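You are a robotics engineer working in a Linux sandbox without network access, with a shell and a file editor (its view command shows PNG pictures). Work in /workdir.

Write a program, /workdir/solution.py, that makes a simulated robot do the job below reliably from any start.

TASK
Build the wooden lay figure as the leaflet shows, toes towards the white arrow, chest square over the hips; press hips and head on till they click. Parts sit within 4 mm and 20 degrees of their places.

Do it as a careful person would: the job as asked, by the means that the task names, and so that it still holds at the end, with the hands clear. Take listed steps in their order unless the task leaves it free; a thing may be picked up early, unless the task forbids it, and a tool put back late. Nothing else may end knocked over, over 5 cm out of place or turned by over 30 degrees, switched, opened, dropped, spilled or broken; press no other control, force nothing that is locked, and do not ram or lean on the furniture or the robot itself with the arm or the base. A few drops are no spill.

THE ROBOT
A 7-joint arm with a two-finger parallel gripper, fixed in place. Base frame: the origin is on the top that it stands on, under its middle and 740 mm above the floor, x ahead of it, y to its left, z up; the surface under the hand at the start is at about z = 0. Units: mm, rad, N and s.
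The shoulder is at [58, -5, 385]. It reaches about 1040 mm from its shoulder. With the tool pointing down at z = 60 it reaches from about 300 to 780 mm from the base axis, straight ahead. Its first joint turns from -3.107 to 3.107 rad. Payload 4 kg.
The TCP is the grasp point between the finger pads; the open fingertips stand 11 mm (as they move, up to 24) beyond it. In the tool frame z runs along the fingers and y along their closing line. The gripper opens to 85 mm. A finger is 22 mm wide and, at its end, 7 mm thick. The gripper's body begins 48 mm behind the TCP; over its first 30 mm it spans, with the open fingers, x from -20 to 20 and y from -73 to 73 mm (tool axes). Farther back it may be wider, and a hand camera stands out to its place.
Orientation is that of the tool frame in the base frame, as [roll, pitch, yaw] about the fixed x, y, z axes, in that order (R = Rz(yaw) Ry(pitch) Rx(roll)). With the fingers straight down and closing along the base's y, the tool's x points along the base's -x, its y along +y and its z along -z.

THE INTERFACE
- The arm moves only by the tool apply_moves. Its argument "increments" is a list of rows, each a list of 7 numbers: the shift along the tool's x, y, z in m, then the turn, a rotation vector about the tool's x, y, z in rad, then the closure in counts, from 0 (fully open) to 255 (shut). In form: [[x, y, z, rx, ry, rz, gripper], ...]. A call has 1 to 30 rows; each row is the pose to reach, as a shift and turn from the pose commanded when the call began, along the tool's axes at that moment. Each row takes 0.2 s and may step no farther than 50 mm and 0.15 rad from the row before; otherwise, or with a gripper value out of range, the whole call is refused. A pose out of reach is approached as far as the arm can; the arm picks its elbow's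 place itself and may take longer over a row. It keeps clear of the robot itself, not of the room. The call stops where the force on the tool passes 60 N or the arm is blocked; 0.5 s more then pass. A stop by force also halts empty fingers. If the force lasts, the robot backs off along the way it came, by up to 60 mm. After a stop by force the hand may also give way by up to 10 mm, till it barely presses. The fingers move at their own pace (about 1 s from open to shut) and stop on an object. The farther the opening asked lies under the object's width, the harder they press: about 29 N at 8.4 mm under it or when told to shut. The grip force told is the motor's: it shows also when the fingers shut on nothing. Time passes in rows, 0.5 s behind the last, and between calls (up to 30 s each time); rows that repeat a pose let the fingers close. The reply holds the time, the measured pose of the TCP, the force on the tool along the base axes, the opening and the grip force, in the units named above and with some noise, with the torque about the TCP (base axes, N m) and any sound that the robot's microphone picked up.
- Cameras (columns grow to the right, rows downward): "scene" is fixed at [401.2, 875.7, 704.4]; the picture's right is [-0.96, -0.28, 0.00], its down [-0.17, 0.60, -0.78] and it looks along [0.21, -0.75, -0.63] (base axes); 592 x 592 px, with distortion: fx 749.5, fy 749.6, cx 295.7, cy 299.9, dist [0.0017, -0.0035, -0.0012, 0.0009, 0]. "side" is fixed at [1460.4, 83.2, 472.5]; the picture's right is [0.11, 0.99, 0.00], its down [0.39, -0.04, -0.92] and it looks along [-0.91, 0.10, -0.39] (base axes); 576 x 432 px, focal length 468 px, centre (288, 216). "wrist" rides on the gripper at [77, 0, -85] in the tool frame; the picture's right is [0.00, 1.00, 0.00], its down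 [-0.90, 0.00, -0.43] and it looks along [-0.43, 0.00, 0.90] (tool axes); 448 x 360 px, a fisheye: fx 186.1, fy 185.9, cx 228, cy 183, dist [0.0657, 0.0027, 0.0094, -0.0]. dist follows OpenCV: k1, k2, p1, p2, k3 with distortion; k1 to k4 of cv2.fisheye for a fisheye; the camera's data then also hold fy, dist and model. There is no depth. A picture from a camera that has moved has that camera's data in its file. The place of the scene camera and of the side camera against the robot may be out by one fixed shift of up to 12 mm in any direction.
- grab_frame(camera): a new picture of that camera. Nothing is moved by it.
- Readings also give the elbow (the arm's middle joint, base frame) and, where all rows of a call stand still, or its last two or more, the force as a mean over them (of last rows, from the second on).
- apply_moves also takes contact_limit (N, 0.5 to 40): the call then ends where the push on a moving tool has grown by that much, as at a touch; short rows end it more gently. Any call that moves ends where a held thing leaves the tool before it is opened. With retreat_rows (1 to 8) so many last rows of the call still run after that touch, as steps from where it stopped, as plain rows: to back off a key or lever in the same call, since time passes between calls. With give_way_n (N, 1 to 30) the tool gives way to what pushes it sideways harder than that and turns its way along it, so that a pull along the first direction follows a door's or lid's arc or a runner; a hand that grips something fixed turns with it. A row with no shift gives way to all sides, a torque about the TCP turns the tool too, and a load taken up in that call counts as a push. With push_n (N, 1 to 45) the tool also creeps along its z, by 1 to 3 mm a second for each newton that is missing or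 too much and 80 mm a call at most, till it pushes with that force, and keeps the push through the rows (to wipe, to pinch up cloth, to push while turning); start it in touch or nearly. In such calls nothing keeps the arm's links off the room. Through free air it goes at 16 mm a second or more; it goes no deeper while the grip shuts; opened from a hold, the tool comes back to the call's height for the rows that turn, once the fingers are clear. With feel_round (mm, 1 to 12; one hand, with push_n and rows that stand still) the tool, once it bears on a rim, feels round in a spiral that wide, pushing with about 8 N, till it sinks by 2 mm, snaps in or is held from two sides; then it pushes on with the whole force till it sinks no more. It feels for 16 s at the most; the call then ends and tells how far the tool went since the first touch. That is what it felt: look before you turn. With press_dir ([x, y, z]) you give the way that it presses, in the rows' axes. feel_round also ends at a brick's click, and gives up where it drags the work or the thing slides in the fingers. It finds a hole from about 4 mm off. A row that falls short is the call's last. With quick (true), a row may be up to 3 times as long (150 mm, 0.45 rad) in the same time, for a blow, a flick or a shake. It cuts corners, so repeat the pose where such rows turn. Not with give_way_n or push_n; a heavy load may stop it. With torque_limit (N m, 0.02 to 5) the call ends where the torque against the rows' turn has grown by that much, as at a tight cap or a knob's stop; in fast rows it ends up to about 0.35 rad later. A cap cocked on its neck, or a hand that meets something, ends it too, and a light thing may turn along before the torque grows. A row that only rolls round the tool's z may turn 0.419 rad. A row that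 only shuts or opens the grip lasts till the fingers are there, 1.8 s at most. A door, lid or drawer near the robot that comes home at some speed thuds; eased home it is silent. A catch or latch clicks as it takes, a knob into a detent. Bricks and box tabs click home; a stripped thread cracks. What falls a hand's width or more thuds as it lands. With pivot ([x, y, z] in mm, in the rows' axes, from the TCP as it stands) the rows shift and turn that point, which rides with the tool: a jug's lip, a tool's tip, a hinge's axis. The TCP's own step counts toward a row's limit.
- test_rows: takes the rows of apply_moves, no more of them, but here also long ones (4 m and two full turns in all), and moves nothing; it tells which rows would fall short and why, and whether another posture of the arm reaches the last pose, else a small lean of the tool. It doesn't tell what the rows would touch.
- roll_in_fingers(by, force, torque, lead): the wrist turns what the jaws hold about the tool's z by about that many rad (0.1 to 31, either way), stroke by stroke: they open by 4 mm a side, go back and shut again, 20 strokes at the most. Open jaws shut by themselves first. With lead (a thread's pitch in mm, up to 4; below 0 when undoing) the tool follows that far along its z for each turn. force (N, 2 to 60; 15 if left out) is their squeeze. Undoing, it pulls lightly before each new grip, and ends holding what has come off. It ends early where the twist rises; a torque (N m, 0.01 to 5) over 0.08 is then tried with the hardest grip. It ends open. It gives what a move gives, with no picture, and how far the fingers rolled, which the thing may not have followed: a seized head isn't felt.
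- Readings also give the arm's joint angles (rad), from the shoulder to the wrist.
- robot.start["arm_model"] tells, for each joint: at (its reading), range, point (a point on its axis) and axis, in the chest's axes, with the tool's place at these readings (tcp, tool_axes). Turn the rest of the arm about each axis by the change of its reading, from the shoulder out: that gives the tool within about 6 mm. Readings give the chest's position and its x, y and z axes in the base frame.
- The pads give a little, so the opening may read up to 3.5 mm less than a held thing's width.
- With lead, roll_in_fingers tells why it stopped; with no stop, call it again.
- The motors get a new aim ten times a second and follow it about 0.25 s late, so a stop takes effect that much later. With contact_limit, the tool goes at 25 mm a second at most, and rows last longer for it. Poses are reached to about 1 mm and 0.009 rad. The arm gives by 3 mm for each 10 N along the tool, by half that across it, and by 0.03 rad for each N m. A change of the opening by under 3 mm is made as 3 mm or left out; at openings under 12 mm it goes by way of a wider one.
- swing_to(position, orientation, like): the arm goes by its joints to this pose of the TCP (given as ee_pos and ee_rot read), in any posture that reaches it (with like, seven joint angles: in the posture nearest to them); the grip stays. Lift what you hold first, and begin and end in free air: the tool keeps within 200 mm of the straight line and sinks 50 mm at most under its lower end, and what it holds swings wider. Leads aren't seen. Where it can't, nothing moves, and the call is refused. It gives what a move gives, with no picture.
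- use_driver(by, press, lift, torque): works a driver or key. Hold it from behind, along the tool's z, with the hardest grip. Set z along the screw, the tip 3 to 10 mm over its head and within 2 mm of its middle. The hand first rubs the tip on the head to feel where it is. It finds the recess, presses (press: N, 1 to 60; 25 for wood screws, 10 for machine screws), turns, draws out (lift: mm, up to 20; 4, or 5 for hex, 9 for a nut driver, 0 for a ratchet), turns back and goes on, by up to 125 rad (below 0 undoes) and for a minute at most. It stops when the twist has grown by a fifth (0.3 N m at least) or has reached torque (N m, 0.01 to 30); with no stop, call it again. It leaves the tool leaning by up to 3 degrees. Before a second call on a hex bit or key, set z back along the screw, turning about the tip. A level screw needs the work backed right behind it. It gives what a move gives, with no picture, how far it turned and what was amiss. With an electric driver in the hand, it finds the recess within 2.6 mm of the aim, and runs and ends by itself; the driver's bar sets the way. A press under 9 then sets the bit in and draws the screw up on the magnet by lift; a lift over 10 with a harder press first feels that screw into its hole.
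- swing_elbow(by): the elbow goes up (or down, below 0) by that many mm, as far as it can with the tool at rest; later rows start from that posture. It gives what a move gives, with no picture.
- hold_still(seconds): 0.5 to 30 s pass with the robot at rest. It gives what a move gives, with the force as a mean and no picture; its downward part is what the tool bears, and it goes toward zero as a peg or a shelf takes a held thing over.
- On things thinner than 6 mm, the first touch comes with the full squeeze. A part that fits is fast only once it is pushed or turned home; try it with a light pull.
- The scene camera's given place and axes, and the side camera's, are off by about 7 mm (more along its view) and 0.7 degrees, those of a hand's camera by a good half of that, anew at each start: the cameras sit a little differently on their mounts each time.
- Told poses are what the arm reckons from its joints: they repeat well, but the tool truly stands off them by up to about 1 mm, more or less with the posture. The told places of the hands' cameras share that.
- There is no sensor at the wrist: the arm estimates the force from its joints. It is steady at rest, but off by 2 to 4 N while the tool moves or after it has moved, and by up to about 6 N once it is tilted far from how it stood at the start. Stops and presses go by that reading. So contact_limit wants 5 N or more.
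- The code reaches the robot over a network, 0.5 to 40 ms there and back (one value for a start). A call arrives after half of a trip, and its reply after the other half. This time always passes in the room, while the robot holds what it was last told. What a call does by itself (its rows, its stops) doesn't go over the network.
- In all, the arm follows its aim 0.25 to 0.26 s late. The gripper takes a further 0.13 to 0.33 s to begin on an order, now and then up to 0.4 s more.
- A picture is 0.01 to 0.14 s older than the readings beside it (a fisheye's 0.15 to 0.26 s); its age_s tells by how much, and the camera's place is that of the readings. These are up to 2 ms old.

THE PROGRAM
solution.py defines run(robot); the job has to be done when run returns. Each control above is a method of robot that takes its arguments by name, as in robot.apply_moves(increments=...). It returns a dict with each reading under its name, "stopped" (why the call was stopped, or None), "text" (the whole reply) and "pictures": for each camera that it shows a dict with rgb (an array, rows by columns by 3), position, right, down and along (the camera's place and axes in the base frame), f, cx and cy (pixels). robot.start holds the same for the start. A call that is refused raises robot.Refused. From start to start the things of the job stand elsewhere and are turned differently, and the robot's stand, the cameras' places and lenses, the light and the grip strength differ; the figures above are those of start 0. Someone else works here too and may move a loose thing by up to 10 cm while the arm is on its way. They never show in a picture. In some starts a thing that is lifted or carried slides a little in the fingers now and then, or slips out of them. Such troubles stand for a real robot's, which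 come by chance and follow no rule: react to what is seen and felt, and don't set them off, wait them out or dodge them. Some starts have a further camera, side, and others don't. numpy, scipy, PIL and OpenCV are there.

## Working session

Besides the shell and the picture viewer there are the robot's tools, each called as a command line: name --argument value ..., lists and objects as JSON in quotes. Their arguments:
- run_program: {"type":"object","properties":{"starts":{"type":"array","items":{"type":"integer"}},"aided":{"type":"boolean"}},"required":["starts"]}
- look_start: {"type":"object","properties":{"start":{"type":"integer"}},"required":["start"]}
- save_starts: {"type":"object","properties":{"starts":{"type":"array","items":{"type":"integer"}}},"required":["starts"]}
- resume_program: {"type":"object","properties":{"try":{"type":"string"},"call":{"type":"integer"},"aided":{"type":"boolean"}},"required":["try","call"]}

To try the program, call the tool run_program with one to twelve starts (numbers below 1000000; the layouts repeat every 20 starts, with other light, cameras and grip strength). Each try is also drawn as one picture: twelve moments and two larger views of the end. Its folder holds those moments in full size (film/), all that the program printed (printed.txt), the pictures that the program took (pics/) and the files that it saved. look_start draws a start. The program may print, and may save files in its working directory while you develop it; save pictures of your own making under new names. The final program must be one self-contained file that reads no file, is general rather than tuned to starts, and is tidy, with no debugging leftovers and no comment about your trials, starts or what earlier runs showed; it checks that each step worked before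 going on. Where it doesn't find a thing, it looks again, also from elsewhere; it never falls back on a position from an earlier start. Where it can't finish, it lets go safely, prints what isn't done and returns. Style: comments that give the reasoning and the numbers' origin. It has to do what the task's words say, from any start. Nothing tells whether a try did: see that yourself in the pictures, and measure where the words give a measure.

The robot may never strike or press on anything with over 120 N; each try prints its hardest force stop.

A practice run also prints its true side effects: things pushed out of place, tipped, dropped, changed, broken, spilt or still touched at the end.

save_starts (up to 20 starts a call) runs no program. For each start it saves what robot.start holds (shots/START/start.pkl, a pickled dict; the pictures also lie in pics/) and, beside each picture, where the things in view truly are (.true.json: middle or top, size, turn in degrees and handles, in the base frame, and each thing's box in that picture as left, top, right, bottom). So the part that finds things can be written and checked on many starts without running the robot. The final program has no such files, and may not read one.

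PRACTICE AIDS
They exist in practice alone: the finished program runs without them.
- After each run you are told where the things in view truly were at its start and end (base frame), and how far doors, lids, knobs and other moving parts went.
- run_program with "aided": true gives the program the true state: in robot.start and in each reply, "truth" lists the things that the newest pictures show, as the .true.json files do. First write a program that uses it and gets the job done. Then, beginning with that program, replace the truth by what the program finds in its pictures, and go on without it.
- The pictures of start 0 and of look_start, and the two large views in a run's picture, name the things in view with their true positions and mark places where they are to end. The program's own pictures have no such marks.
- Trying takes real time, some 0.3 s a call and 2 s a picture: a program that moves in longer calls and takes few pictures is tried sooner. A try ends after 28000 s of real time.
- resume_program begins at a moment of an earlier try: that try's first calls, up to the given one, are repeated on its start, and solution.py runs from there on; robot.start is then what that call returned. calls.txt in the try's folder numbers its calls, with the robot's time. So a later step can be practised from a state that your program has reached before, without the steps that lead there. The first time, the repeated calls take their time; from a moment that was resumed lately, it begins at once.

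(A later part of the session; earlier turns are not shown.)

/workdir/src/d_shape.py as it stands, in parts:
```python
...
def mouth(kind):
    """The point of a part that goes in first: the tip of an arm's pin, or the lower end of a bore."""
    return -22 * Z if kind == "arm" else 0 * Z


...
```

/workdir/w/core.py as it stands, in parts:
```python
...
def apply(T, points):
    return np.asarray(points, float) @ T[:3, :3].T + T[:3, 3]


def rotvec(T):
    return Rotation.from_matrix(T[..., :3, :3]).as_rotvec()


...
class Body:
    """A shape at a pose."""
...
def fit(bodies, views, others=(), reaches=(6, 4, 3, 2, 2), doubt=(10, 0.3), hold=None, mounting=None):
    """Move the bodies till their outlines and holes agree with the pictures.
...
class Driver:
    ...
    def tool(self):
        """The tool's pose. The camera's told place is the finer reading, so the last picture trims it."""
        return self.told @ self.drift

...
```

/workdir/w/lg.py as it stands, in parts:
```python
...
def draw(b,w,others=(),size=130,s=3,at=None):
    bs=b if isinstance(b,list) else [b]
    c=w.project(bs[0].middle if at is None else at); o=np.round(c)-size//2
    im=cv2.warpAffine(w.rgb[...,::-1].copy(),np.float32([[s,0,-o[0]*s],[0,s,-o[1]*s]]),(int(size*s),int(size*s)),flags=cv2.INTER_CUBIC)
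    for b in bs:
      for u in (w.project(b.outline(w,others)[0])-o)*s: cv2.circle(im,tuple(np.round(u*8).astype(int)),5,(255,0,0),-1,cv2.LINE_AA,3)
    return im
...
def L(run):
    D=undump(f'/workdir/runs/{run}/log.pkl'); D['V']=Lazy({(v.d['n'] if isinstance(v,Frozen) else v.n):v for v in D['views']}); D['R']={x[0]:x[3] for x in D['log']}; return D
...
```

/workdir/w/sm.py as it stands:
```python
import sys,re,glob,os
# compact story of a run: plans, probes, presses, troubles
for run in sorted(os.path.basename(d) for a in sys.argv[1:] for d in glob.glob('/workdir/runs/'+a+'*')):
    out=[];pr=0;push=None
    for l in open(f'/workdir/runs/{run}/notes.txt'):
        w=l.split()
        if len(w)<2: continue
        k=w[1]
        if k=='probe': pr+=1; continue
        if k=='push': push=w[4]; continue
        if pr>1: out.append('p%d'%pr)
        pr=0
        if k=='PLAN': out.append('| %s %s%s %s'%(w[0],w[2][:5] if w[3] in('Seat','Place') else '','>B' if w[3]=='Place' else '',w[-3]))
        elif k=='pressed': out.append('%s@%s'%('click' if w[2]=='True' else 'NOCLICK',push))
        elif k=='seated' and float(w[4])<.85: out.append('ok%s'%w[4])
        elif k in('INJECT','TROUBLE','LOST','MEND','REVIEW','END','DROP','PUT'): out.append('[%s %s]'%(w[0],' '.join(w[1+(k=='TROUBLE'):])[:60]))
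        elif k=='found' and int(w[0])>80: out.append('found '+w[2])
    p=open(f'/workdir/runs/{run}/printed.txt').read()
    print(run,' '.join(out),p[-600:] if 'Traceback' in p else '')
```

run_program --starts '[171,172,173,174,175,177]' --aided true

```text
start 171: the program ran to its end; ended at 1514 s after 999 calls; force stops 0; side effects: none; picture: runs/046_start171/film.png
truly, at the start (base frame, mm): figure shin middle [556.0, 218.0, 40.0], turned -78.0 degrees; figure thigh middle [367.0, 105.0, 37.0], turned -30.0 degrees; figure shin middle [268.0, 303.0, 9.0], turned -2.0 degrees; figure thigh middle [312.0, 438.0, 37.0], turned 124.0 degrees; figure waist ball middle [499.0, 122.0, 17.0], turned -85.0 degrees; figure chest middle [529.0, 493.0, 34.0], turned 177.0 degrees; figure arm middle [394.0, 620.0, 15.0], turned -41.0 degrees; figure arm middle [327.0, 675.0, 14.0], turned -45.0 degrees; figure hips middle [355.0, 269.0, 19.0], turned 107.0 degrees; figure head middle [486.0, 707.0, 21.0], turned -28.0 degrees; figure stand middle [415.0, 420.0, 80.0], turned 90.0 degrees; lay figure board middle [435.0, 420.0, 55.0], turned 90.0 degrees
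truly, at the end (base frame, mm): figure shin middle [426.0, 409.0, 56.0], turned 95.0 degrees; figure thigh middle [416.0, 434.0, 115.0], turned -167.0 degrees; figure shin middle [425.0, 435.0, 56.0], turned 99.0 degrees; figure thigh middle [416.0, 408.0, 115.0], turned -149.0 degrees; figure waist ball middle [415.0, 421.0, 179.0], turned 5.0 degrees; figure chest middle [416.0, 421.0, 212.0], turned -89.0 degrees; figure arm middle [415.0, 450.0, 196.0], turned 88.0 degrees; figure arm middle [416.0, 391.0, 196.0], turned -89.0 degrees; figure hips middle [415.0, 421.0, 194.0], turned 89.0 degrees; figure head middle [415.0, 422.0, 259.0], turned -89.0 degrees; figure stand middle [415.0, 421.0, 80.0], turned 90.0 degrees
Setback: the shin slipped out of the fingers.
Setback: a swing ended early (the held thing left the tool; the commanded pose is now the measured one).
Setback: the hips slipped out of the fingers.
Setback: the arm does not lie as was thought.
The figure is built.
1943 1584

start 172: the program ran to its end; ended at 1085 s after 763 calls; force stops 0; side effects: none; picture: runs/046_start172/film.png
truly, at the start (base frame, mm): figure shin middle [780.0, 35.0, 40.0], turned -115.0 degrees; figure thigh middle [733.0, -5.0, 37.0], turned 69.0 degrees; figure shin middle [220.0, 202.0, 9.0], turned -126.0 degrees; figure thigh middle [641.0, -6.0, 37.0], turned 83.0 degrees; figure waist ball middle [756.0, -66.0, 17.0], turned 83.0 degrees; figure chest middle [656.0, 194.0, 34.0], turned -42.0 degrees; figure arm middle [477.0, 424.0, 13.0], turned 176.0 degrees; figure arm middle [598.0, 310.0, 6.0], turned -131.0 degrees; figure hips middle [650.0, -154.0, 15.0], turned 35.0 degrees; figure head middle [343.0, 384.0, 12.0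], turned 10.0 degrees; lay figure leaflet middle [417.0, -138.0, 133.0], turned 134.0 degrees; yellow t-shirt middle [789.0, -344.0, 32.0], its own corners (two of the hem, then the upper outer ends) [[718.0, -294.0, 2.0], [786.0, -335.0, 1.0], [753.0, -448.0, 1.0], [801.0, -251.0, 1.0]], the middle of its top edge [832.0, -427.0, 2.0], 21% lying open; figure stand middle [562.0, 95.0, 80.0], turned 135.0 degrees
truly, at the end (base frame, mm): figure shin middle [563.0, 114.0, 56.0], turned 132.0 degrees; figure thigh middle [556.0, 107.0, 115.0], turned 10.0 degrees; figure shin middle [582.0, 95.0, 56.0], turned 131.0 degrees; figure thigh middle [573.0, 88.0, 115.0], turned -174.0 degrees; figure waist ball middle [564.0, 97.0, 179.0], turned -140.0 degrees; figure chest middle [565.0, 97.0, 212.0], turned -44.0 degrees; figure arm middle [544.0, 118.0, 196.0], turned 131.0 degrees; figure arm middle [586.0, 77.0, 196.0], turned -42.0 degrees; figure hips middle [565.0, 97.0, 194.0], turned 133.0 degrees; figure head middle [565.0, 97.0, 259.0], turned -107.0 degrees; figure stand middle [565.0, 97.0, 80.0], turned 133.0 degrees; lay figure leaflet middle [417.0, -138.0, 133.0], turned 134.0 degrees; lay figure board middle [576.0, 110.0, 55.0], turned 135.0 degrees
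The figure is built.
1431 1161

start 173: the program ran to its end; ended at 1139 s after 782 calls; force stops 0; side effects: none; picture: runs/046_start173/film.png
truly, at the start (base frame, mm): figure shin middle [663.0, -134.0, 40.0], turned 1.0 degrees; figure thigh middle [742.0, -136.0, 37.0], turned -162.0 degrees; figure shin middle [560.0, -23.0, 40.0], turned 122.0 degrees; figure thigh middle [685.0, 65.0, 37.0], turned -122.0 degrees; figure waist ball middle [872.0, -71.0, 8.0], turned -20.0 degrees; figure chest middle [614.0, 229.0, 34.0], turned 102.0 degrees; figure arm middle [267.0, 221.0, 14.0], turned 104.0 degrees; figure arm middle [513.0, 354.0, 11.0], turned -113.0 degrees; figure hips middle [597.0, -63.0, 23.0], turned -140.0 degrees; figure head middle [319.0, 359.0, 12.0], turned 87.0 degrees; lay figure leaflet middle [395.0, -160.0, 133.0], turned 119.0 degrees
truly, at the end (base frame, mm): figure shin middle [580.0, 95.0, 56.0], turned 136.0 degrees; figure thigh middle [574.0, 87.0, 115.0], turned 142.0 degrees; figure shin middle [562.0, 113.0, 56.0], turned 136.0 degrees; figure thigh middle [555.0, 105.0, 115.0], turned 178.0 degrees; figure waist ball middle [564.0, 96.0, 179.0], turned 116.0 degrees; figure chest middle [564.0, 96.0, 212.0], turned 134.0 degrees; figure arm middle [544.0, 118.0, 196.0], turned 131.0 degrees; figure arm middle [585.0, 75.0, 196.0], turned -47.0 degrees; figure hips middle [564.0, 96.0, 194.0], turned 136.0 degrees; figure head middle [564.0, 97.0, 259.0], turned -103.0 degrees; figure stand middle [564.0, 96.0, 80.0], turned 136.0 degrees; lay figure board middle [576.0, 110.0, 55.0], turned 135.0 degrees
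The figure is built.
1504 1249

start 174: the program ran to its end; ended at 1313 s after 930 calls; force stops 0; side effects: none; picture: runs/046_start174/film.png
truly, at the start (base frame, mm): figure shin middle [385.0, 80.0, 40.0], turned 63.0 degrees; figure thigh middle [412.0, 155.0, 37.0], turned -102.0 degrees; figure shin middle [390.0, 419.0, 40.0], turned 61.0 degrees; figure thigh middle [326.0, 383.0, 37.0], turned -137.0 degrees; figure waist ball middle [400.0, 17.0, 17.0], turned -99.0 degrees; figure chest middle [542.0, 231.0, 34.0], turned -21.0 degrees; figure arm middle [299.0, 493.0, 15.0], turned 5.0 degrees; figure arm middle [366.0, 475.0, 15.0], turned 72.0 degrees; figure hips middle [528.0, 114.0, 19.0], turned 7.0 degrees; figure head middle [474.0, 662.0, 12.0], turned -3.0 degrees; figure stand middle [415.0, 320.0, 80.0], turned 90.0 degrees; lay figure board middle [435.0, 320.0, 55.0], turned 90.0 degrees; yellow t-shirt middle [264.0, -151.0, 32.0], its own corners (two of the hem, then the upper outer ends) [[250.0, -66.0, 2.0], [268.0, -143.0, 1.0], [166.0, -199.0, 1.0], [338.0, -94.0, 1.0]], the middle of its top edge [237.0, -241.0, 2.0], 21% lying open
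truly, at the end (base frame, mm): figure shin middle [423.0, 335.0, 56.0], turned 91.0 degrees; figure thigh middle [413.0, 309.0, 115.0], turned 16.0 degrees; figure shin middle [423.0, 309.0, 56.0], turned 92.0 degrees; figure thigh middle [413.0, 335.0, 115.0], turned -44.0 degrees; figure waist ball middle [413.0, 322.0, 179.0], turned -11.0 degrees; figure chest middle [413.0, 321.0, 212.0], turned -91.0 degrees; figure arm middle [414.0, 351.0, 196.0], turned 85.0 degrees; figure arm middle [412.0, 292.0, 196.0], turned -97.0 degrees; figure hips middle [413.0, 322.0, 194.0], turned -90.0 degrees; figure head middle [412.0, 322.0, 259.0], turned -90.0 degrees; lay figure leaflet middle [141.0, 376.0, 133.0], turned 92.0 degrees
The figure is built.
1789 1508

start 175: the program ran to its end; ended at 1248 s after 856 calls; force stops 0; side effects: none; picture: runs/046_start175/film.png
truly, at the start (base frame, mm): figure shin middle [363.0, 128.0, 40.0], turned 71.0 degrees; figure thigh middle [645.0, 141.0, 28.0], turned -83.0 degrees; figure shin middle [362.0, 302.0, 40.0], turned -126.0 degrees; figure thigh middle [455.0, 477.0, 37.0], turned 118.0 degrees; figure waist ball middle [579.0, 79.0, 17.0], turned -115.0 degrees; figure chest middle [617.0, 385.0, 34.0], turned -26.0 degrees; figure arm middle [601.0, 699.0, 14.0], turned -32.0 degrees; figure arm middle [397.0, 568.0, 15.0], turned 56.0 degrees; figure hips middle [371.0, 198.0, 14.0], turned 97.0 degrees; figure head middle [520.0, 671.0, 21.0], turned 3.0 degrees; yellow t-shirt middle [314.0, -101.0, 32.0], its own corners (two of the hem, then the upper outer ends) [[300.0, -16.0, 2.0], [318.0, -93.0, 1.0], [216.0, -149.0, 1.0], [388.0, -44.0, 1.0]], the middle of its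 top edge [287.0, -191.0, 2.0], 21% lying open
truly, at the end (base frame, mm): figure shin middle [475.0, 385.0, 56.0], turned 92.0 degrees; figure thigh middle [466.0, 385.0, 115.0], turned 111.0 degrees; figure shin middle [476.0, 358.0, 56.0], turned 91.0 degrees; figure thigh middle [465.0, 359.0, 115.0], turned -56.0 degrees; figure waist ball middle [466.0, 371.0, 179.0], turned 65.0 degrees; figure chest middle [466.0, 371.0, 212.0], turned -91.0 degrees; figure arm middle [466.0, 401.0, 196.0], turned 89.0 degrees; figure arm middle [465.0, 342.0, 196.0], turned -90.0 degrees; figure hips middle [465.0, 371.0, 194.0], turned 91.0 degrees; figure head middle [466.0, 371.0, 259.0], turned -82.0 degrees; lay figure leaflet middle [162.0, 397.0, 133.0], turned 88.0 degrees; figure stand middle [465.0, 371.0, 80.0], turned 90.0 degrees; lay figure board middle [485.0, 370.0, 55.0], turned 90.0 degrees
Setback: the arm does not lie as was thought.
The figure is built.
1751 1435

start 177: the program ran to its end; ended at 1772 s after 1289 calls; force stops 0; side effects: none; picture: runs/046_start177/film.png
truly, at the start (base frame, mm): figure shin middle [679.0, 69.0, 9.0], turned 2.0 degrees; figure thigh middle [434.0, -102.0, 28.0], turned -100.0 degrees; figure shin middle [588.0, 393.0, 40.0], turned 86.0 degrees; figure thigh middle [356.0, 267.0, 37.0], turned 81.0 degrees; figure waist ball middle [482.0, -28.0, 17.0], turned 174.0 degrees; figure chest middle [600.0, 224.0, 34.0], turned -104.0 degrees; figure arm middle [580.0, 444.0, 15.0], turned -121.0 degrees; figure arm middle [622.0, 507.0, 15.0], turned -164.0 degrees; figure hips middle [636.0, 23.0, 15.0], turned 52.0 degrees; figure head middle [496.0, 581.0, 21.0], turned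 27.0 degrees; yellow t-shirt middle [314.0, -201.0, 32.0], its own corners (two of the hem, then the upper outer ends) [[300.0, -116.0, 2.0], [318.0, -193.0, 1.0], [216.0, -249.0, 1.0], [388.0, -144.0, 1.0]], the middle of its top edge [286.0, -291.0, 2.0], 21% lying open
truly, at the end (base frame, mm): figure shin middle [474.0, 257.0, 56.0], turned 88.0 degrees; figure thigh middle [465.0, 283.0, 115.0], turned 11.0 degrees; figure shin middle [475.0, 284.0, 56.0], turned 91.0 degrees; figure thigh middle [464.0, 258.0, 115.0], turned 108.0 degrees; figure waist ball middle [465.0, 270.0, 179.0], turned -100.0 degrees; figure chest middle [465.0, 271.0, 212.0], turned 89.0 degrees; figure arm middle [466.0, 300.0, 196.0], turned 84.0 degrees; figure arm middle [464.0, 241.0, 196.0], turned -90.0 degrees; figure hips middle [464.0, 271.0, 194.0], turned -92.0 degrees; figure head middle [464.0, 271.0, 259.0], turned -143.0 degrees; figure stand middle [464.0, 271.0, 80.0], turned 90.0 degrees; lay figure board middle [485.0, 270.0, 55.0], turned 90.0 degrees
Setback: a swing ended early (the held thing left the tool; the commanded pose is now the measured one).
Setback: the shin slipped out of the fingers.
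Setback: the hips did not find its way in.
Setback: a swing ended early (the held thing left the tool; the commanded pose is now the measured one).
Setback: the chest slipped out of the fingers.
Setback: the arm does not lie as was thought.
Setback: a swing ended early (the held thing left the tool; the commanded pose is now the measured one).
Setback: the head slipped out of the fingers.
The figure is built.
2267 1935
```

```bash
cd /workdir; python w/sm.py 046; grep -h -E " (pressed|home)" runs/046*/notes.txt | cut -c1-80; grep -E "probe|push|pressed" runs/046_start177/notes.txt | sed -n 5,60p | cut -c1-100
```

```text
046_start171 | 63 shin>B L2,1 [85 LOST shin] [85 the shin slipped out of the fingers] found shin | 103 shin>B L3,1 | 133 shin L58,29 | 186 shin L22,22 | 241 thigh L7,7 | 295 thigh L7,7 | 346 hips L46,52 [371 a swing ended early (the held thing left the tool; the comma] [373 LOST hips] [373 the hips slipped out of the fingers] found hips | 389 hips>B L21,21 | 419 hips L53,45 click@7.6 | 485 ball L3,7 | 536 chest L7,7 | 586 arm L14,74 [641 MEND arm 0.0 -9.43 False False] | 641  L2,2 | 672 arm L9,7 p2 p2 [759 MEND chest 0.0 3.58 False False] | 759  L0,0 | 788 arm>B L6,6 | 820 arm L21,67 [835 LOST arm] [835 the arm does not lie as was thought] found arm | 850 arm L58,30 | 902 head L20,60 click@1.5 [997 REVIEW 5] [997 END] 
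046_start172 | 62 shin>B L25,24 | 91 shin L58,29 | 145 shin L22,22 | 196 thigh L0,0 | 246 thigh L8,7 | 295 hips>B L23,16 | 328 hips L53,45 click@10.4 | 394 ball L7,7 | 446 chest L0,0 | 498 arm>B L7,1 | 527 arm L58,30 | 581 arm>B L2,1 | 610 arm L58,29 | 664 head L9,67 click@2.5 [761 REVIEW 5] [761 END] 
046_start173 | 62 shin L30,30 | 113 hips>B L12,6 | 145 shin L22,22 | 195 thigh L0,0 | 246 thigh L7,7 | 295 hips>B L6,6 | 325 hips L38,60 click@10.7 | 389 ball L35,37 | 444 chest L0,0 | 497 arm L5,90 | 551 arm L9,7 | 601 arm>B L3,1 | 634 arm L58,30 | 687 head L7,67 click@3.2 [780 REVIEW 5] [780 END] 
046_start174 | 61 shin L29,29 | 111 shin L22,22 | 164 thigh L7,7 | 215 thigh L0,0 | 269 hips L61,37 p6 p6 p6 p4 click@2.5 | 494 ball L0,0 | 543 chest L0,0 | 596 arm L58,30 | 658 arm>B L1,1 | 692 arm L58,30 [744 MEND chest 0.0 4.32 False False] | 744  L0,0 | 756 head L22,53 click@6.2 [866 REVIEW 6] [866 MEND chest 0.0 3.74 False False] | 866  L37,37 [928 REVIEW 5] [928 END] 
046_start175 | 63 shin L29,29 | 119 shin L22,22 | 171 thigh L0,0 | 225 thigh L0,0 | 275 hips L40,52 click@10.2 | 338 ball L1,0 | 393 chest L7,7 | 445 arm L28,60 [462 LOST arm] [462 the arm does not lie as was thought] found arm | 478 arm L51,37 | 531 arm L9,7 p2 p2 p2 p2 p2 | 659 arm>B L34,36 | 689 arm L58,30 [740 MEND chest 0.0 -3.73 False False] | 740  L0,0 | 751 head L28,52 click@3.0 ok0.76 [853 REVIEW 5] [853 END] 
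046_start177 | 62 shin L4,82 [85 a swing ended early (the held thing left the tool; the comma] [87 LOST shin] [87 the shin slipped out of the fingers] found shin | 101 shin L36,45 | 156 shin L21,22 | 208 thigh L0,0 | 259 thigh L0,0 | 307 hips>B L6,1 | 336 hips L61,37 p6 p6 p6 p6 p6 [522 the hips did not find its way in] [524 PUT hips Place 0.66] [556 REVIEW 4] | 556 hips L61,37 p6 p6 p6 p3 click@4.7 | 754 ball L0,0 | 802 chest L0,0 [825 a swing ended early (the held thing left the tool; the comma] [827 LOST chest] [827 the chest slipped out of the fingers] found chest | 842 chest>B L52,47 | 876 chest L57,22 | 931 arm>B L2,1 | 962 arm L58,30 | 1016 arm>B L28,37 [1030 the arm does not lie as was thought] | 1030 arm>B L39,38 | 1062 arm L58,30 p2 p2 | 1152 head L19,60 [1176 a swing ended early (the held thing left the tool; the comma] [1178 LOST head] [1178 the head slipped out of the fingers] found head | 1192 head L6,67 click@2.8 [1288 REVIEW 5] [1288 END] 
466  pressed True [0.2  0.4  0.14] [-0.9, 0.4, -1.1]
474  home False [0.5  0.6  0.14] [-1.3, 0.3, -1.6]
951  pressed True [-0.2   0.4  -0.08] [-0.4, -0.7, 2.3]
958  home False [-0.1   0.3  -0.28] [-1.6, 1.2, 3.3]
377  pressed True [ 0.5   1.4  -0.58] [0.3, -2.4, -0.4]
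383  home False [ 0.7   1.5  -0.58] [0.6, -1.9, 0.1]
717  pressed True [-0.1   0.   -0.28] [-0.2, -2.6, 4.9]
725  home False [-0.    0.4  -0.88] [-1.5, -3.2, 5.2]
372  pressed True [ 1.2   0.5  -0.47] [1.1, 0.0, -2.7]
378  home False [ 1.2   0.7  -0.47] [2.0, -0.2, -2.1]
736  pressed True [-0.    0.3  -0.53] [-1.7, 1.9, 0.6]
744  home False [ 0.2   0.5  -1.83] [-1.3, 1.3, 1.1]
476  pressed True [-0.7 -0.4  0.2] [1.9, -0.4, -4.4]
483  home False [-0.8 -0.3  0.4] [1.7, 0.1, -4.9]
811  pressed True [-0.4  -0.4   1.13] [-3.0, 0.5, -2.7]
819  home False [-0.4   0.4   0.12] [-1.8, 0.0, -4.6]
320  pressed True [ 0.3 -0.4 -0. ] [-0.8, 0.0, 3.0]
327  home False [ 0.5 -0.3 -0.2] [0.5, -0.8, 3.0]
803  pressed True [ 0.1  1.  -0.4] [-0.7, 0.3, 3.7]
814  home False [ 0.5  1.7 -2.5] [-1.0, 1.5, 2.0]
735  pressed True [-0.1   0.2   0.38] [3.6, 5.3, 2.3]
743  home False [-0.1   0.2   0.28] [2.0, 4.5, 2.5]
1241  pressed True [-0.2   0.1  -0.29] [1.1, 3.5, 6.7]
1249  home False [-0.6   0.2  -2.09] [2.1, 4.5, 7.2]
380  probe [-0.2  0.   0. ] True [0.25 0.19 1.36] [0.8, 1.7, 3.2]
383  probe [0.6 0.4 0. ] True [-0.75 -0.21  1.06] [0.5, 2.2, 3.9]
386  probe [-1.   0.4  0. ] True [ 1.56 -1.    1.46] [-1.2, 2.3, 2.2]
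389  probe [-0.2  0.8  0. ] True [-0.05 -0.31  1.06] [0.1, 2.4, 3.3]
392  probe [-1.4 -0.4  0. ] True [1.45 0.49 1.26] [1.1, -0.2, 2.9]
395  probe [ 0.6 -0.8  0. ] True [-0.74  1.    1.16] [0.0, 2.8, 1.6]
411  probe [1.8 0.  0. ] True [-1.95 -0.39  1.09] [-0.5, 1.0, 3.5]
414  probe [-1.   0.4  0. ] True [ 1.55 -0.19  1.89] [-0.3, 0.9, 3.9]
417  probe [-0.2  1.2  0. ] True [ 0.05 -0.99  1.29] [-1.6, 2.5, 2.6]
420  probe [-0.6 -1.2  0. ] True [-0.05  1.31  1.59] [-0.8, 1.1, 3.2]
423  probe [ 1.4 -0.4  0. ] True [-1.05 -0.19  1.29] [0.0, 2.8, 3.2]
426  probe [ 1.8 -0.8  0. ] True [-2.15  0.91  0.99] [-0.1, 3.0, 2.5]
442  probe [1.  1.2 0. ] True [-0.82 -0.7   1.05] [0.4, 2.4, 3.2]
445  probe [-1.  -1.2  0. ] True [1.48 1.2  1.45] [0.3, 2.6, 0.7]
448  probe [-0.6 -0.8 -0.4] True [ 0.27 -0.02  1.24] [1.6, 1.3, 1.4]
451  probe [-1.   0.4  0.4] True [0.99 0.61 1.35] [-0.5, 3.1, 2.8]
454  probe [-2.6  0.   0. ] True [ 2.98 -0.    1.55] [0.3, 2.3, 1.8]
457  probe [-0.6  0.8  0.4] True [ 0.69 -0.49  1.15] [1.0, 2.0, 3.1]
473  probe [ 0.2 -0.4  0.8] True [-0.52  1.31  1.07] [0.2, 1.6, 2.8]
476  probe [1.4 1.6 0. ] True [-1.34 -1.    0.97] [-1.1, 2.3, 2.8]
479  probe [-1.   0.4 -0.8] True [ 0.83 -1.4   1.37] [-0.4, 1.6, 2.0]
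482  probe [ 1.4 -0.4 -0.4] True [-1.26  0.    1.07] [0.0, 0.4, 2.4]
485  probe [3. 0. 0.] True [-3.14  0.4   0.37] [-1.1, 2.4, 2.8]
488  probe [0.6 2.  0. ] True [-0.34 -1.5   1.07] [-0.5, 1.7, 1.3]
504  probe [ 1.4 -0.4  0.8] True [-1.29  0.75  1.36] [-0.1, 3.6, 1.3]
507  probe [-0.6 -1.2 -0.4] True [0.27 1.42 1.26] [-0.8, 3.0, 2.1]
510  probe [-1.  2.  0.] True [ 1.48 -2.37  1.56] [0.8, 1.5, -0.7]
513  probe [ 1.4 -1.6  0. ] True [-1.72  1.53  1.16] [0.1, 1.2, 3.4]
516  probe [-2.6 -0.8  0. ] True [2.48 1.03 1.56] [-1.2, 3.6, 2.6]
519  probe [-2.6  1.2  0. ] True [ 3.48 -1.17  1.66] [-0.3, 1.7, 3.9]
598  probe [-0.2  0.   0. ] True [ 0.34 -0.16  0.73] [0.0, 2.6, 3.2]
601  probe [0.6 0.  0. ] True [-0.46 -0.05 -0.77] [-0.3, 2.5, 2.2]
604  probe [-0.2 -0.8  0. ] True [-0.06  1.14  1.13] [2.3, 2.7, 2.2]
607  probe [-1.4  0.   0. ] True [1.14 0.45 0.83] [-2.1, 1.8, 2.8]
610  probe [1.4 0.  0. ] True [-0.66 -0.35 -0.37] [1.6, 3.6, 3.7]
611   push 1.0 -0.0 0.9 False
612   push 2.0 -0.0 2.9 False
613   push 3.0 -0.0 4.8 False
614   push 4.0 -0.0 6.7 False
615   push 5.0 0.03 8.1 False
616   push 6.0 0.03 8.3 False
617   push 7.0 0.03 10.1 False
621  probe [ 1.4 -0.4  0. ] True [-0.76 -0.35 -0.37] [1.3, 2.5, 2.9]
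622   push 1.0 -0.39 1.4 False
623   push 2.0 -0.27 2.9 False
624   push 3.0 -0.2 4.8 False
625   push 4.0 0.12 6.3 False
626   push 5.0 0.12 6.6 False
627   push 6.0 0.15 7.9 False
628   push 7.0 0.15 9.7 False
629   push 8.0 0.15 11.6 False
646  probe [-1.   0.8  0. ] True [ 1.49 -0.94  1.02] [0.3, 2.5, 2.9]
649  probe [ 1.4 -0.8  0. ] True [-0.71  0.06 -0.18] [-0.1, 1.3, 1.5]
652  probe [ 1.8 -0.4  0. ] True [-2.51  1.36  0.82] [0.0, 3.2, 2.6]
655  probe [-0.2  1.2  0. ] True [ 0.39 -1.54  0.72] [1.4, 1.8, 3.6]
658  probe [1.8 0.  0. ] True [-1.91  0.16  0.92] [0.4, 2.1, 2.7]
```

```bash
cd /workdir; export OMP_NUM_THREADS=1 OPENBLAS_NUM_THREADS=1; cp -r src bak/src_046; awk '$1>=336 && $1<=745' runs/046_start177/notes.txt | grep -v -E "push|probe|exam" | cut -c1-150 | head -60;  grep -E "probe" runs/046_start177/notes.txt | sed -n 41,56p | cut -c1-100; echo; awk '$1>=269 && $1<=485' runs/046_start174/notes.txt | grep -v -E "push|exam" | cut -c1-150
```

```text
336 PLAN hips Seat c2.1(1.7 0.4) L61,37 d0 o64-52
355 take hips 3 0.97 [ 0.59 -0.25  1.01] [ 0.95  0.87 -0.26]
357  at None [-0.06  0.3  -0.63] [ 0.04 -0.03  0.07]
359  width 52.2 52.2 29.1 [-0.06  0.3  -0.63] [ 0.04 -0.03  0.07]
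362  hold 0.97 93.0 [-0.35  0.4   0.37] [ 0.56 -0.41 -0.07] 52.2
375  hold 0.75 89.0 [ 2.44 -0.23  1.11] [-0.82  1.15  0.25] 51.4
375  follow 5 3 0.92 1218.0 [-0.12 -0.29  0.07] [-0.    0.   -0.02]
378  hold 0.8 87.0 [ 0.11  0.2  -0.21] [-0.22 -0.    0.09] 51.4
378  follow 5 4 0.92 1702.0 [ 0.06 -0.05  0.03] [-0. -0. -0.]
406  hold 0.81 88.0 [-0.07 -0.26  0.12] [ 0.34  0.07 -0.06] 51.4
406  follow 5 3 0.91 1197.0 [ 0.12  0.11 -0.16] [-0.    0.   -0.02]
409  hold 0.79 102.0 [-0.21  0.13  0.13] [-0.17 -0.45  0.01] 51.4
409  follow 5 4 0.91 1685.0 [ 0.   -0.06 -0.02] [0.   0.01 0.01]
437  hold 0.78 88.0 [ 0.32 -0.11 -0.23] [ 0.13  0.55 -0.04] 51.4
437  follow 5 3 0.92 1206.0 [0.03 0.05 0.27] [ 0.    0.01 -0.14]
440  hold 0.77 94.0 [-0.18  0.17  0.06] [-0.21 -0.34  0.08] 51.4
440  follow 5 4 0.92 1689.0 [ 0.09 -0.02  0.16] [ 0.02 -0.02  0.04]
468  hold 0.8 88.0 [ 0.21 -0.15 -0.1 ] [ 0.19  0.37 -0.03] 51.4
468  follow 5 3 0.92 1198.0 [-0.21  0.06 -0.3 ] [-0.01 -0.   -0.  ]
471  hold 0.78 92.0 [-0.45  0.04  0.36] [-0.07 -0.66  0.  ] 51.4
471  follow 5 4 0.92 1688.0 [-0.03 -0.02  0.02] [ 0.    0.01 -0.03]
499  hold 0.78 87.0 [ 0.47  0.03 -0.37] [-0.01  0.63 -0.08] 51.4
499  follow 5 3 0.92 1207.0 [ 0.08 -0.1   0.08] [ 0.   -0.01 -0.06]
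502  hold 0.76 94.0 [-0.36  0.06  0.19] [-0.05 -0.59  0.11] 51.4
502  follow 5 4 0.91 1690.0 [ 0.06 -0.    0.02] [ 0.01 -0.   -0.2 ]
522 TROUBLE the hips did not find its way in 
524  hold 0.79 90.0 [ 0.39 -0.04 -0.27] [ 0.03  0.67 -0.05] 51.4
524 PUT hips Place 0.66
530  hold 0.84 86.0 [0.03 0.02 0.1 ] [ 0.54 -0.32 -0.17] 51.4
531  parked None [ 0.51 -0.37 -0.07] [-0.01  0.09  0.04]
556 REVIEW 4
556  follow 5 4 0.92 1402.0 [-0.02  0.28 -0.12] [ 0.   -0.01 -0.16]
556  follow 5 4 0.92 1396.0 [0.01 0.03 0.02] [ 0.   -0.02  0.  ]
556 PLAN hips Seat c2.2(1.7 0.5) L61,37 d0 o64-52
573 take hips 3 0.96 [-2.53 -0.1   0.79] [ 0.64 -3.42 -0.44]
575  at None [-0.32  0.21 -0.33] [-0.27  0.03 -0.16]
577  width 52.2 52.2 31.6 [-0.32  0.11 -0.33] [-0.27  0.03 -0.16]
580  hold 0.97 91.0 [-0.64  0.21 -0.15] [ 1.1  -0.44 -0.28] 52.2
593  hold 0.85 87.0 [-0.33  0.03 -0.5 ] [-1.12  0.88  0.27] 51.4
593  follow 5 3 0.92 1220.0 [-0.21 -0.19 -0.18] [ 0.01 -0.03  0.06]
596  hold 0.83 85.0 [ 0.16  0.32 -0.17] [-0.31  0.13  0.15] 51.4
596  follow 5 4 0.93 1707.0 [ 0.07 -0.03  0.04] [ 0.01 -0.04 -0.16]
641  hold 0.84 88.0 [-0.4  -0.46  0.34] [ 0.44 -0.31 -0.24] 51.4
641  follow 5 3 0.93 1223.0 [-0.18  0.02  0.2 ] [ 0.01 -0.01 -0.36]
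644  hold 0.82 86.0 [ 0.25  0.34 -0.25] [-0.31  0.21  0.2 ] 51.4
644  follow 5 4 0.93 1710.0 [-0.02  0.    0.01] [ 0.01 -0.01 -0.12]
680  hold 0.86 87.0 [-0.23 -0.26  0.13] [ 0.25  0.04 -0.16] 51.4
680  follow 5 3 0.93 1222.0 [0.18 0.31 0.49] [ 0.01 -0.03 -0.06]
683  hold 0.83 85.0 [ 0.24  0.31 -0.21] [-0.37 -0.11  0.12] 51.4
683  follow 5 4 0.93 1706.0 [-0.02 -0.01 -0.15] [ 0.01 -0.03 -0.13]
718  hold 0.87 88.0 [-0.25 -0.34  0.17] [ 0.43  0.13 -0.08] 51.4
718  follow 5 3 0.92 1221.0 [-0.23 -0.08  0.09] [ 0.01 -0.04 -0.18]
721  hold 0.84 85.0 [ 0.35  0.36 -0.37] [-0.37  0.23  0.23] 51.4
721  follow 5 4 0.93 1708.0 [ 0.01 -0.02 -0.23] [ 0.02 -0.03 -0.23]
735  pressed True [-0.1   0.2   0.38] [3.6, 5.3, 2.3]
743  home False [-0.1   0.2   0.28] [2.0, 4.5, 2.5]
646  probe [-1.   0.8  0. ] True [ 1.49 -0.94  1.02] [0.3, 2.5, 2.9]
649  probe [ 1.4 -0.8  0. ] True [-0.71  0.06 -0.18] [-0.1, 1.3, 1.5]
652  probe [ 1.8 -0.4  0. ] True [-2.51  1.36  0.82] [0.0, 3.2, 2.6]
655  probe [-0.2  1.2  0. ] True [ 0.39 -1.54  0.72] [1.4, 1.8, 3.6]
658  probe [1.8 0.  0. ] True [-1.91  0.16  0.92] [0.4, 2.1, 2.7]
661  probe [ 1.  -0.8  0. ] True [-0.91  0.06 -0.38] [-1.5, 2.9, 3.7]
685  probe [-2.2  0.   0. ] True [2.45 0.32 0.28] [0.1, 1.7, 4.4]
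688  probe [ 1.  -1.2  0. ] True [-0.26  1.82  0.18] [0.1, 0.6, 4.8]
691  probe [1.4 1.2 0. ] True [-1.45 -1.38 -1.62] [-1.2, 2.6, 4.1]
701  probe [ 1.4 -1.2  0. ] True [-1.55  1.32  0.08] [0.9, 0.9, 3.1]
704  probe [-1.   0.4  0.4] True [ 1.15 -0.18  0.18] [-0.7, 2.5, 1.6]
707  probe [-1.  -1.2  0. ] True [1.05 1.62 0.18] [0.8, 1.9, 3.6]
723  probe [-0.2 -0.4 -0.8] True [ 0.19 -0.9   0.38] [1.5, 3.9, 4.2]
726  probe [-0.2 -0.4  0.8] True [0.41 1.66 0.38] [0.7, 1.5, 4.9]
729  probe [0.2 1.2 0.4] False [-0.4  -0.45 -4.52] [0.2, 3.4, 3.6]
790  probe [-0.2  0.   0. ] False [-0.05 -0.56 -8.15] [1.7, 1.6, 2.0]

269  follow 5 3 0.94 843.0 [-0.12 -0.   -0.04] [ 0.01  0.01 -0.01]
269  seated thigh 3 0.93 153.0
269 PLAN hips Seat c1.8(1.7 0.2) L61,37 d0 o64-52
286 take hips 3 0.98 [ 0.65 -0.16  0.26] [ 0.19 -1.02 -0.26]
288  at None [-0.76  0.07 -0.19] [ 0.05 -0.11 -0.12]
290  width 51.9 52.2 32.8 [ 0.04 -0.03 -0.29] [-0.01 -0.17 -0.1 ]
293  hold 0.96 83.0 [0.11 0.49 0.15] [-0.15  0.17  0.13] 51.9
306  hold 0.76 84.0 [ 0.99 -0.08 -0.6 ] [2.81 2.78 2.29] 51.9
306  follow 5 3 0.95 1187.0 [-0.34 -0.29  0.07] [0.08 0.02 0.26]
309  hold 0.81 83.0 [-0.    0.04 -0.01] [0.03 0.18 0.14] 51.9
309  follow 5 4 0.95 1671.0 [ 0.02 -0.03 -0.18] [0.08 0.04 0.53]
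311  probe [-0.2  0.   0. ] True [ 0.07 -0.67  0.15] [0.3, 0.3, -0.2]
314  probe [ 0.2 -0.4  0. ] True [-0.33  0.73  0.45] [0.4, 0.1, -0.3]
317  probe [-1.  0.  0.] True [ 2.07  0.23 -1.25] [0.8, 0.5, 0.5]
328  probe [-0.6  0.   0. ] True [ 0.47  0.43 -0.05] [0.4, -0.2, 0.1]
331  probe [1. 0. 0.] True [-0.93 -0.77  0.25] [-0.2, -0.2, -0.1]
334  probe [-1.   0.4  0. ] True [ 1.87  0.03 -1.15] [-0.4, 1.4, -1.2]
353  hold 0.89 83.0 [-0.16 -0.2   0.15] [-0.08 -0.12 -0.06] 51.9
353  follow 5 3 0.94 1207.0 [-0.15  0.17  0.09] [0.05 0.04 0.46]
356  hold 0.88 84.0 [ 0.14  0.22 -0.23] [0.06 0.12 0.09] 51.9
356  follow 5 4 0.94 1691.0 [-0.02 -0.01 -0.12] [0.07 0.04 0.55]
358  probe [ 1.4 -0.4  0. ] True [-2.03  0.24  0.1 ] [-0.4, -0.1, 0.1]
361  probe [-1.   0.4  0. ] True [ 1.87 -0.36 -1.5 ] [0.7, -0.5, 0.2]
372  probe [1. 0. 0.] True [-0.93 -0.36  0.1 ] [1.0, 0.8, -0.3]
375  probe [-1.   0.4  0. ] True [ 1.97 -0.56 -1.2 ] [-0.2, -0.9, 0.3]
386  probe [-1.   0.4  0. ] True [0.37 0.14 0.2 ] [0.5, -0.5, -0.2]
389  probe [-1.   0.8  0. ] True [ 1.77 -0.56 -1.4 ] [-0.2, -0.1, 0.4]
408  hold 0.81 84.0 [-0.32 -0.06  0.22] [ 0.02 -0.36  0.03] 51.9
408  follow 5 3 0.96 1214.0 [-0.29 -0.02  0.14] [0.06 0.04 0.68]
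411  hold 0.86 83.0 [ 0.12  0.06 -0.17] [-0.07  0.15 -0.03] 51.9
411  follow 5 4 0.95 1690.0 [-0.01 -0.07 -0.07] [0.07 0.05 0.57]
413  probe [ 1.  -0.8  0. ] True [-0.92  0.1   0.41] [-0.1, -0.6, -0.4]
416  probe [-1.  -1.2  0. ] True [0.78 1.7  0.11] [0.0, 0.8, -0.6]
419  probe [-0.6  1.2  0. ] True [ 0.68 -1.5   0.41] [-0.2, 0.3, -0.3]
422  probe [ 1.4 -1.2  0. ] True [-0.62  1.3   0.31] [0.4, 0.8, -1.1]
425  probe [-1.4 -0.8  0. ] True [ 1.68 -0.2  -1.79] [0.3, -0.8, -0.5]
435  probe [-1.4 -0.8  0. ] True [ 1.18  0.6  -1.39] [0.0, -0.2, 0.1]
454  hold 0.84 84.0 [-0.28 -0.04  0.18] [-0.22 -0.25  0.03] 51.9
454  follow 5 3 0.95 1210.0 [-0.51  0.82  0.19] [0.06 0.04 0.81]
457  hold 0.87 84.0 [ 0.07  0.02 -0.13] [ 0.36  0.   -0.06] 51.9
457  follow 5 4 0.95 1691.0 [-0.01 -0.   -0.05] [0.08 0.05 0.59]
459  probe [2.2 0.8 0. ] True [-1.72 -0.48  0.51] [0.0, 0.3, -0.4]
462  probe [ 1.4 -1.2  0. ] True [-1.92  1.41  0.4 ] [0.2, -0.5, -0.2]
465  probe [0.6 1.6 0. ] True [-0.32 -1.88  0.61] [0.0, 0.1, 0.0]
468  probe [ 0.2  0.  -0.8] True [ 0.67 -1.16 -3.8 ] [1.9, -0.5, -0.9]
476  pressed True [-0.7 -0.4  0.2] [1.9, -0.4, -4.4]
483  home False [-0.8 -0.3  0.4] [1.7, 0.1, -4.9]
```

```bash
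cd /workdir; python - <<'E'
import re,glob,os
# hips/head insertions: lean, probes
rows=[]
for f in sorted(glob.glob('runs/*/notes.txt')):
    cur=None
    for l in open(f):
        w=l.split()
        if len(w)<2: continue
        if w[1] in('PLAN','PUT'):
            if cur: rows.append(cur)
            cur=[f.split('/')[1],w[0],w[-3],w[-1],0] if w[2]=='hips' and w[3]=='Seat' else None
        elif w[1]=='probe' and cur: cur[-1]+=1
    if cur: rows.append(cur)
for r in rows:
    if r[-1] and int(r[0][:3])>=20: print(*r,end=' | ')
E
```

```text
020_start103 290 L38,60 o64-52 1 | 020_start106 266 L59,45 o64-52 3 | 025_start103 297 L46,52 o64-52 1 | 025_start106 269 L59,45 o64-52 1 | 027_start114 266 L60,37 o64-52 1 | 027_start115 270 L40,52 o64-52 1 | 027_start117 297 L61,37 o64-52 11 | 028_start114 363 L60,37 o64-52 1 | 028_start115 303 L40,52 o64-52 1 | 028_start117 363 L61,37 o64-52 1 | 028_start95 313 L40,52 o64-52 1 | 042_start176 747 L46,52 o64-52 1 | 043_start181 424 L46,52 o64-52 1 | 043_start182 423 L46,52 o64-52 1 | 043_start196 481 L40,52 o64-52 1 | 044_start184 346 L38,60 o64-52 1 | 044_start185 341 L46,52 o64-52 1 | 044_start186 459 L45,52 o64-52 3 | 044_start187 418 L45,52 o64-52 1 | 044_start199 347 L40,52 o64-52 1 | 045_start183 337 L46,52 o64-52 1 | 045_start190 307 L38,60 o64-52 1 | 045_start191 313 L46,52 o64-52 1 | 045_start199 312 L32,60 o60-52 1 | 046_start171 419 L53,45 o64-52 1 | 046_start172 328 L53,45 o64-52 1 | 046_start173 325 L38,60 o64-52 1 | 046_start174 269 L61,37 o64-52 22 | 046_start175 275 L40,52 o64-52 1 | 046_start177 336 L61,37 o64-52 30 | 046_start177 556 L61,37 o64-52 21 | 
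```

```bash
cd /workdir; export OMP_NUM_THREADS=1 OPENBLAS_NUM_THREADS=1; cat > w/r201.py <<'E'
from lg import *
ims=[]
for run,ns in (('046_start177',(362,375,378,593,596)),('046_start174',(293,306,309,356,457))):
    D=L(run); V=D['V']; row=[]
    first=None
    for n in ns:
        v=V[n]; b=v.carried[0]; now=inv(v.tool)@b.pose
        if first is None: first=now
        res=[]
        for doubt,re_ in (((1.0,0.025),(4,3,2,2)),((2.0,0.06),(6,4,3,2,2,2)),((3,0.15),(10,7,5,3,2,2,2))):
            p=Body('hips',v.tool@first); v.carried=[p]
            m=fit([p],[v],(),re_,doubt)[0]; d=inv(v.tool)@p.pose
            print(run,n,doubt,round(m,2),apply(d,mouth('hips'))-apply(first,mouth('hips')),np.degrees(rotvec(d@inv(first))))
            res.append(p)
        row.append(draw(res[0],v,size=130,s=2.4))
    ims.append(np.hstack(row))
    print('grasp in part frame',inv(first)[:3,3],'closing',inv(first)[:3,1],'tool z',inv(first)[:3,2])
cv2.imwrite('a.png',np.vstack(ims))
E
cd w; python r201.py; grep -n -i "hips" ../src/d_shape.py ../src/i_parts.py ../src/j_plan.py
```

```text
046_start177 362 (1.0, 0.025) 0.97 [-0.15 -0.02  0.16] [ 0.2  -0.15  0.18]
046_start177 362 (2.0, 0.06) 0.98 [-0.18 -0.05  0.19] [ 0.6  -0.13  0.62]
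046_start177 362 (3, 0.15) 0.97 [-0.2  -0.04  0.2 ] [ 0.87 -0.21  0.99]
046_start177 375 (1.0, 0.025) 0.75 [ 2.56 -0.48  0.87] [ 0.71  0.87 -0.31]
046_start177 375 (2.0, 0.06) 0.75 [ 3.05 -0.46  0.43] [1.52 1.05 0.63]
046_start177 375 (3, 0.15) 0.77 [ 3.51 -0.42 -0.02] [3.91 1.24 3.71]
046_start177 378 (1.0, 0.025) 0.74 [3.01 0.28 0.3 ] [ 0.31  1.41 -0.03]
046_start177 378 (2.0, 0.06) 0.87 [ 4.41  0.45 -1.05] [-2.06  3.16 -0.01]
046_start177 378 (3, 0.15) 0.89 [ 6.47  0.39 -2.39] [-2.54  7.55 -0.6 ]
046_start177 593 (1.0, 0.025) 0.85 [-1.07 -0.28 -0.43] [0.01 0.5  0.06]
046_start177 593 (2.0, 0.06) 0.86 [-1.29 -0.11 -0.2 ] [-0.17  1.12  0.13]
046_start177 593 (3, 0.15) 0.88 [-1.26 -0.08 -0.21] [-0.15  1.5   0.22]
046_start177 596 (1.0, 0.025) 0.8 [-0.66  0.21 -0.85] [-0.49  0.9   0.25]
046_start177 596 (2.0, 0.06) 0.82 [-0.46  0.24 -1.05] [-0.84  1.8  -0.08]
046_start177 596 (3, 0.15) 0.86 [-0.42  0.18 -1.07] [-1.03  2.14 -0.41]
grasp in part frame [  0.79 -10.27  17.03] closing [-1.   -0.    0.01] tool z [-0.01  0.6  -0.8 ]
046_start174 293 (1.0, 0.025) 0.98 [0.02 0.   0.03] [0.04 0.2  0.01]
046_start174 293 (2.0, 0.06) 0.98 [-0.11  0.01  0.2 ] [0.22 0.3  0.2 ]
046_start174 293 (3, 0.15) 0.94 [ 0.53  0.09 -0.63] [-1.87 -0.32 -1.31]
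046_start174 306 (1.0, 0.025) 0.57 [ 0.52 -0.07 -0.2 ] [0.32 1.19 0.09]
046_start174 306 (2.0, 0.06) 0.76 [ 1.13 -0.1  -0.75] [1.65 2.66 1.07]
046_start174 306 (3, 0.15) 0.81 [ 1.03 -0.1  -0.65] [3.74 2.93 3.19]
046_start174 309 (1.0, 0.025) 0.58 [ 0.64  0.03 -0.35] [0.31 1.27 0.14]
046_start174 309 (2.0, 0.06) 0.78 [ 1.05 -0.01 -0.72] [1.2  2.61 0.81]
046_start174 309 (3, 0.15) 0.8 [ 1.19 -0.03 -0.85] [3.03 3.08 2.6 ]
046_start174 356 (1.0, 0.025) 0.74 [ 0.57  0.03 -0.49] [0.18 1.32 0.15]
046_start174 356 (2.0, 0.06) 0.91 [ 0.47  0.04 -0.22] [0.24 2.58 0.48]
046_start174 356 (3, 0.15) 0.95 [ 0.53  0.02 -0.12] [-0.68  3.85 -0.3 ]
046_start174 457 (1.0, 0.025) 0.79 [ 0.4  -0.02 -0.54] [0.27 1.2  0.09]
046_start174 457 (2.0, 0.06) 0.77 [ 0.7  -0.07 -0.83] [1.68 1.9  1.07]
046_start174 457 (3, 0.15) 0.84 [ 0.79 -0.06 -0.89] [3.94 2.2  3.45]
grasp in part frame [  0.4  -13.09  15.1 ] closing [-1. -0. -0.] tool z [-0.    0.61 -0.79]
../src/d_shape.py:139:    "hips": Shape([Loft("light", [(0, 22.7, 13.7), (4.5, 26, 15.7), (14.6, 25.9, 15.6), (27.7, 19.2, 11.1)], 2.6),
../src/d_shape.py:167:PARTS = {"shin": 2, "thigh": 2, "hips": 1, "ball": 1, "chest": 1, "arm": 2, "head": 1}
../src/d_shape.py:169:# Hips and chest have no front or back, and the ball has no top.
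../src/d_shape.py:170:TWINS = {"hips": [np.eye(4), turn(np.pi * Z)], "chest": [np.eye(4), turn(np.pi * Z)],
../src/d_shape.py:174:         "hips": [(0, 1, 0.15), (0, 0, -1)], "ball": [(0, 0, -1), (0, -1, 0)],
../src/i_parts.py:100:        others = [turn(np.pi * X, 13 * Z if body.kind == "hips" else body.shape.middle)]
../src/i_parts.py:152:        for kind in ("chest", "hips", "shin", "thigh", "head", "arm", "ball"):
../src/j_plan.py:22:    "hips": [(9 * Z, [X, -X], 52.2, 0), (9 * Z, [Y, -Y], 31.4, 0),
```

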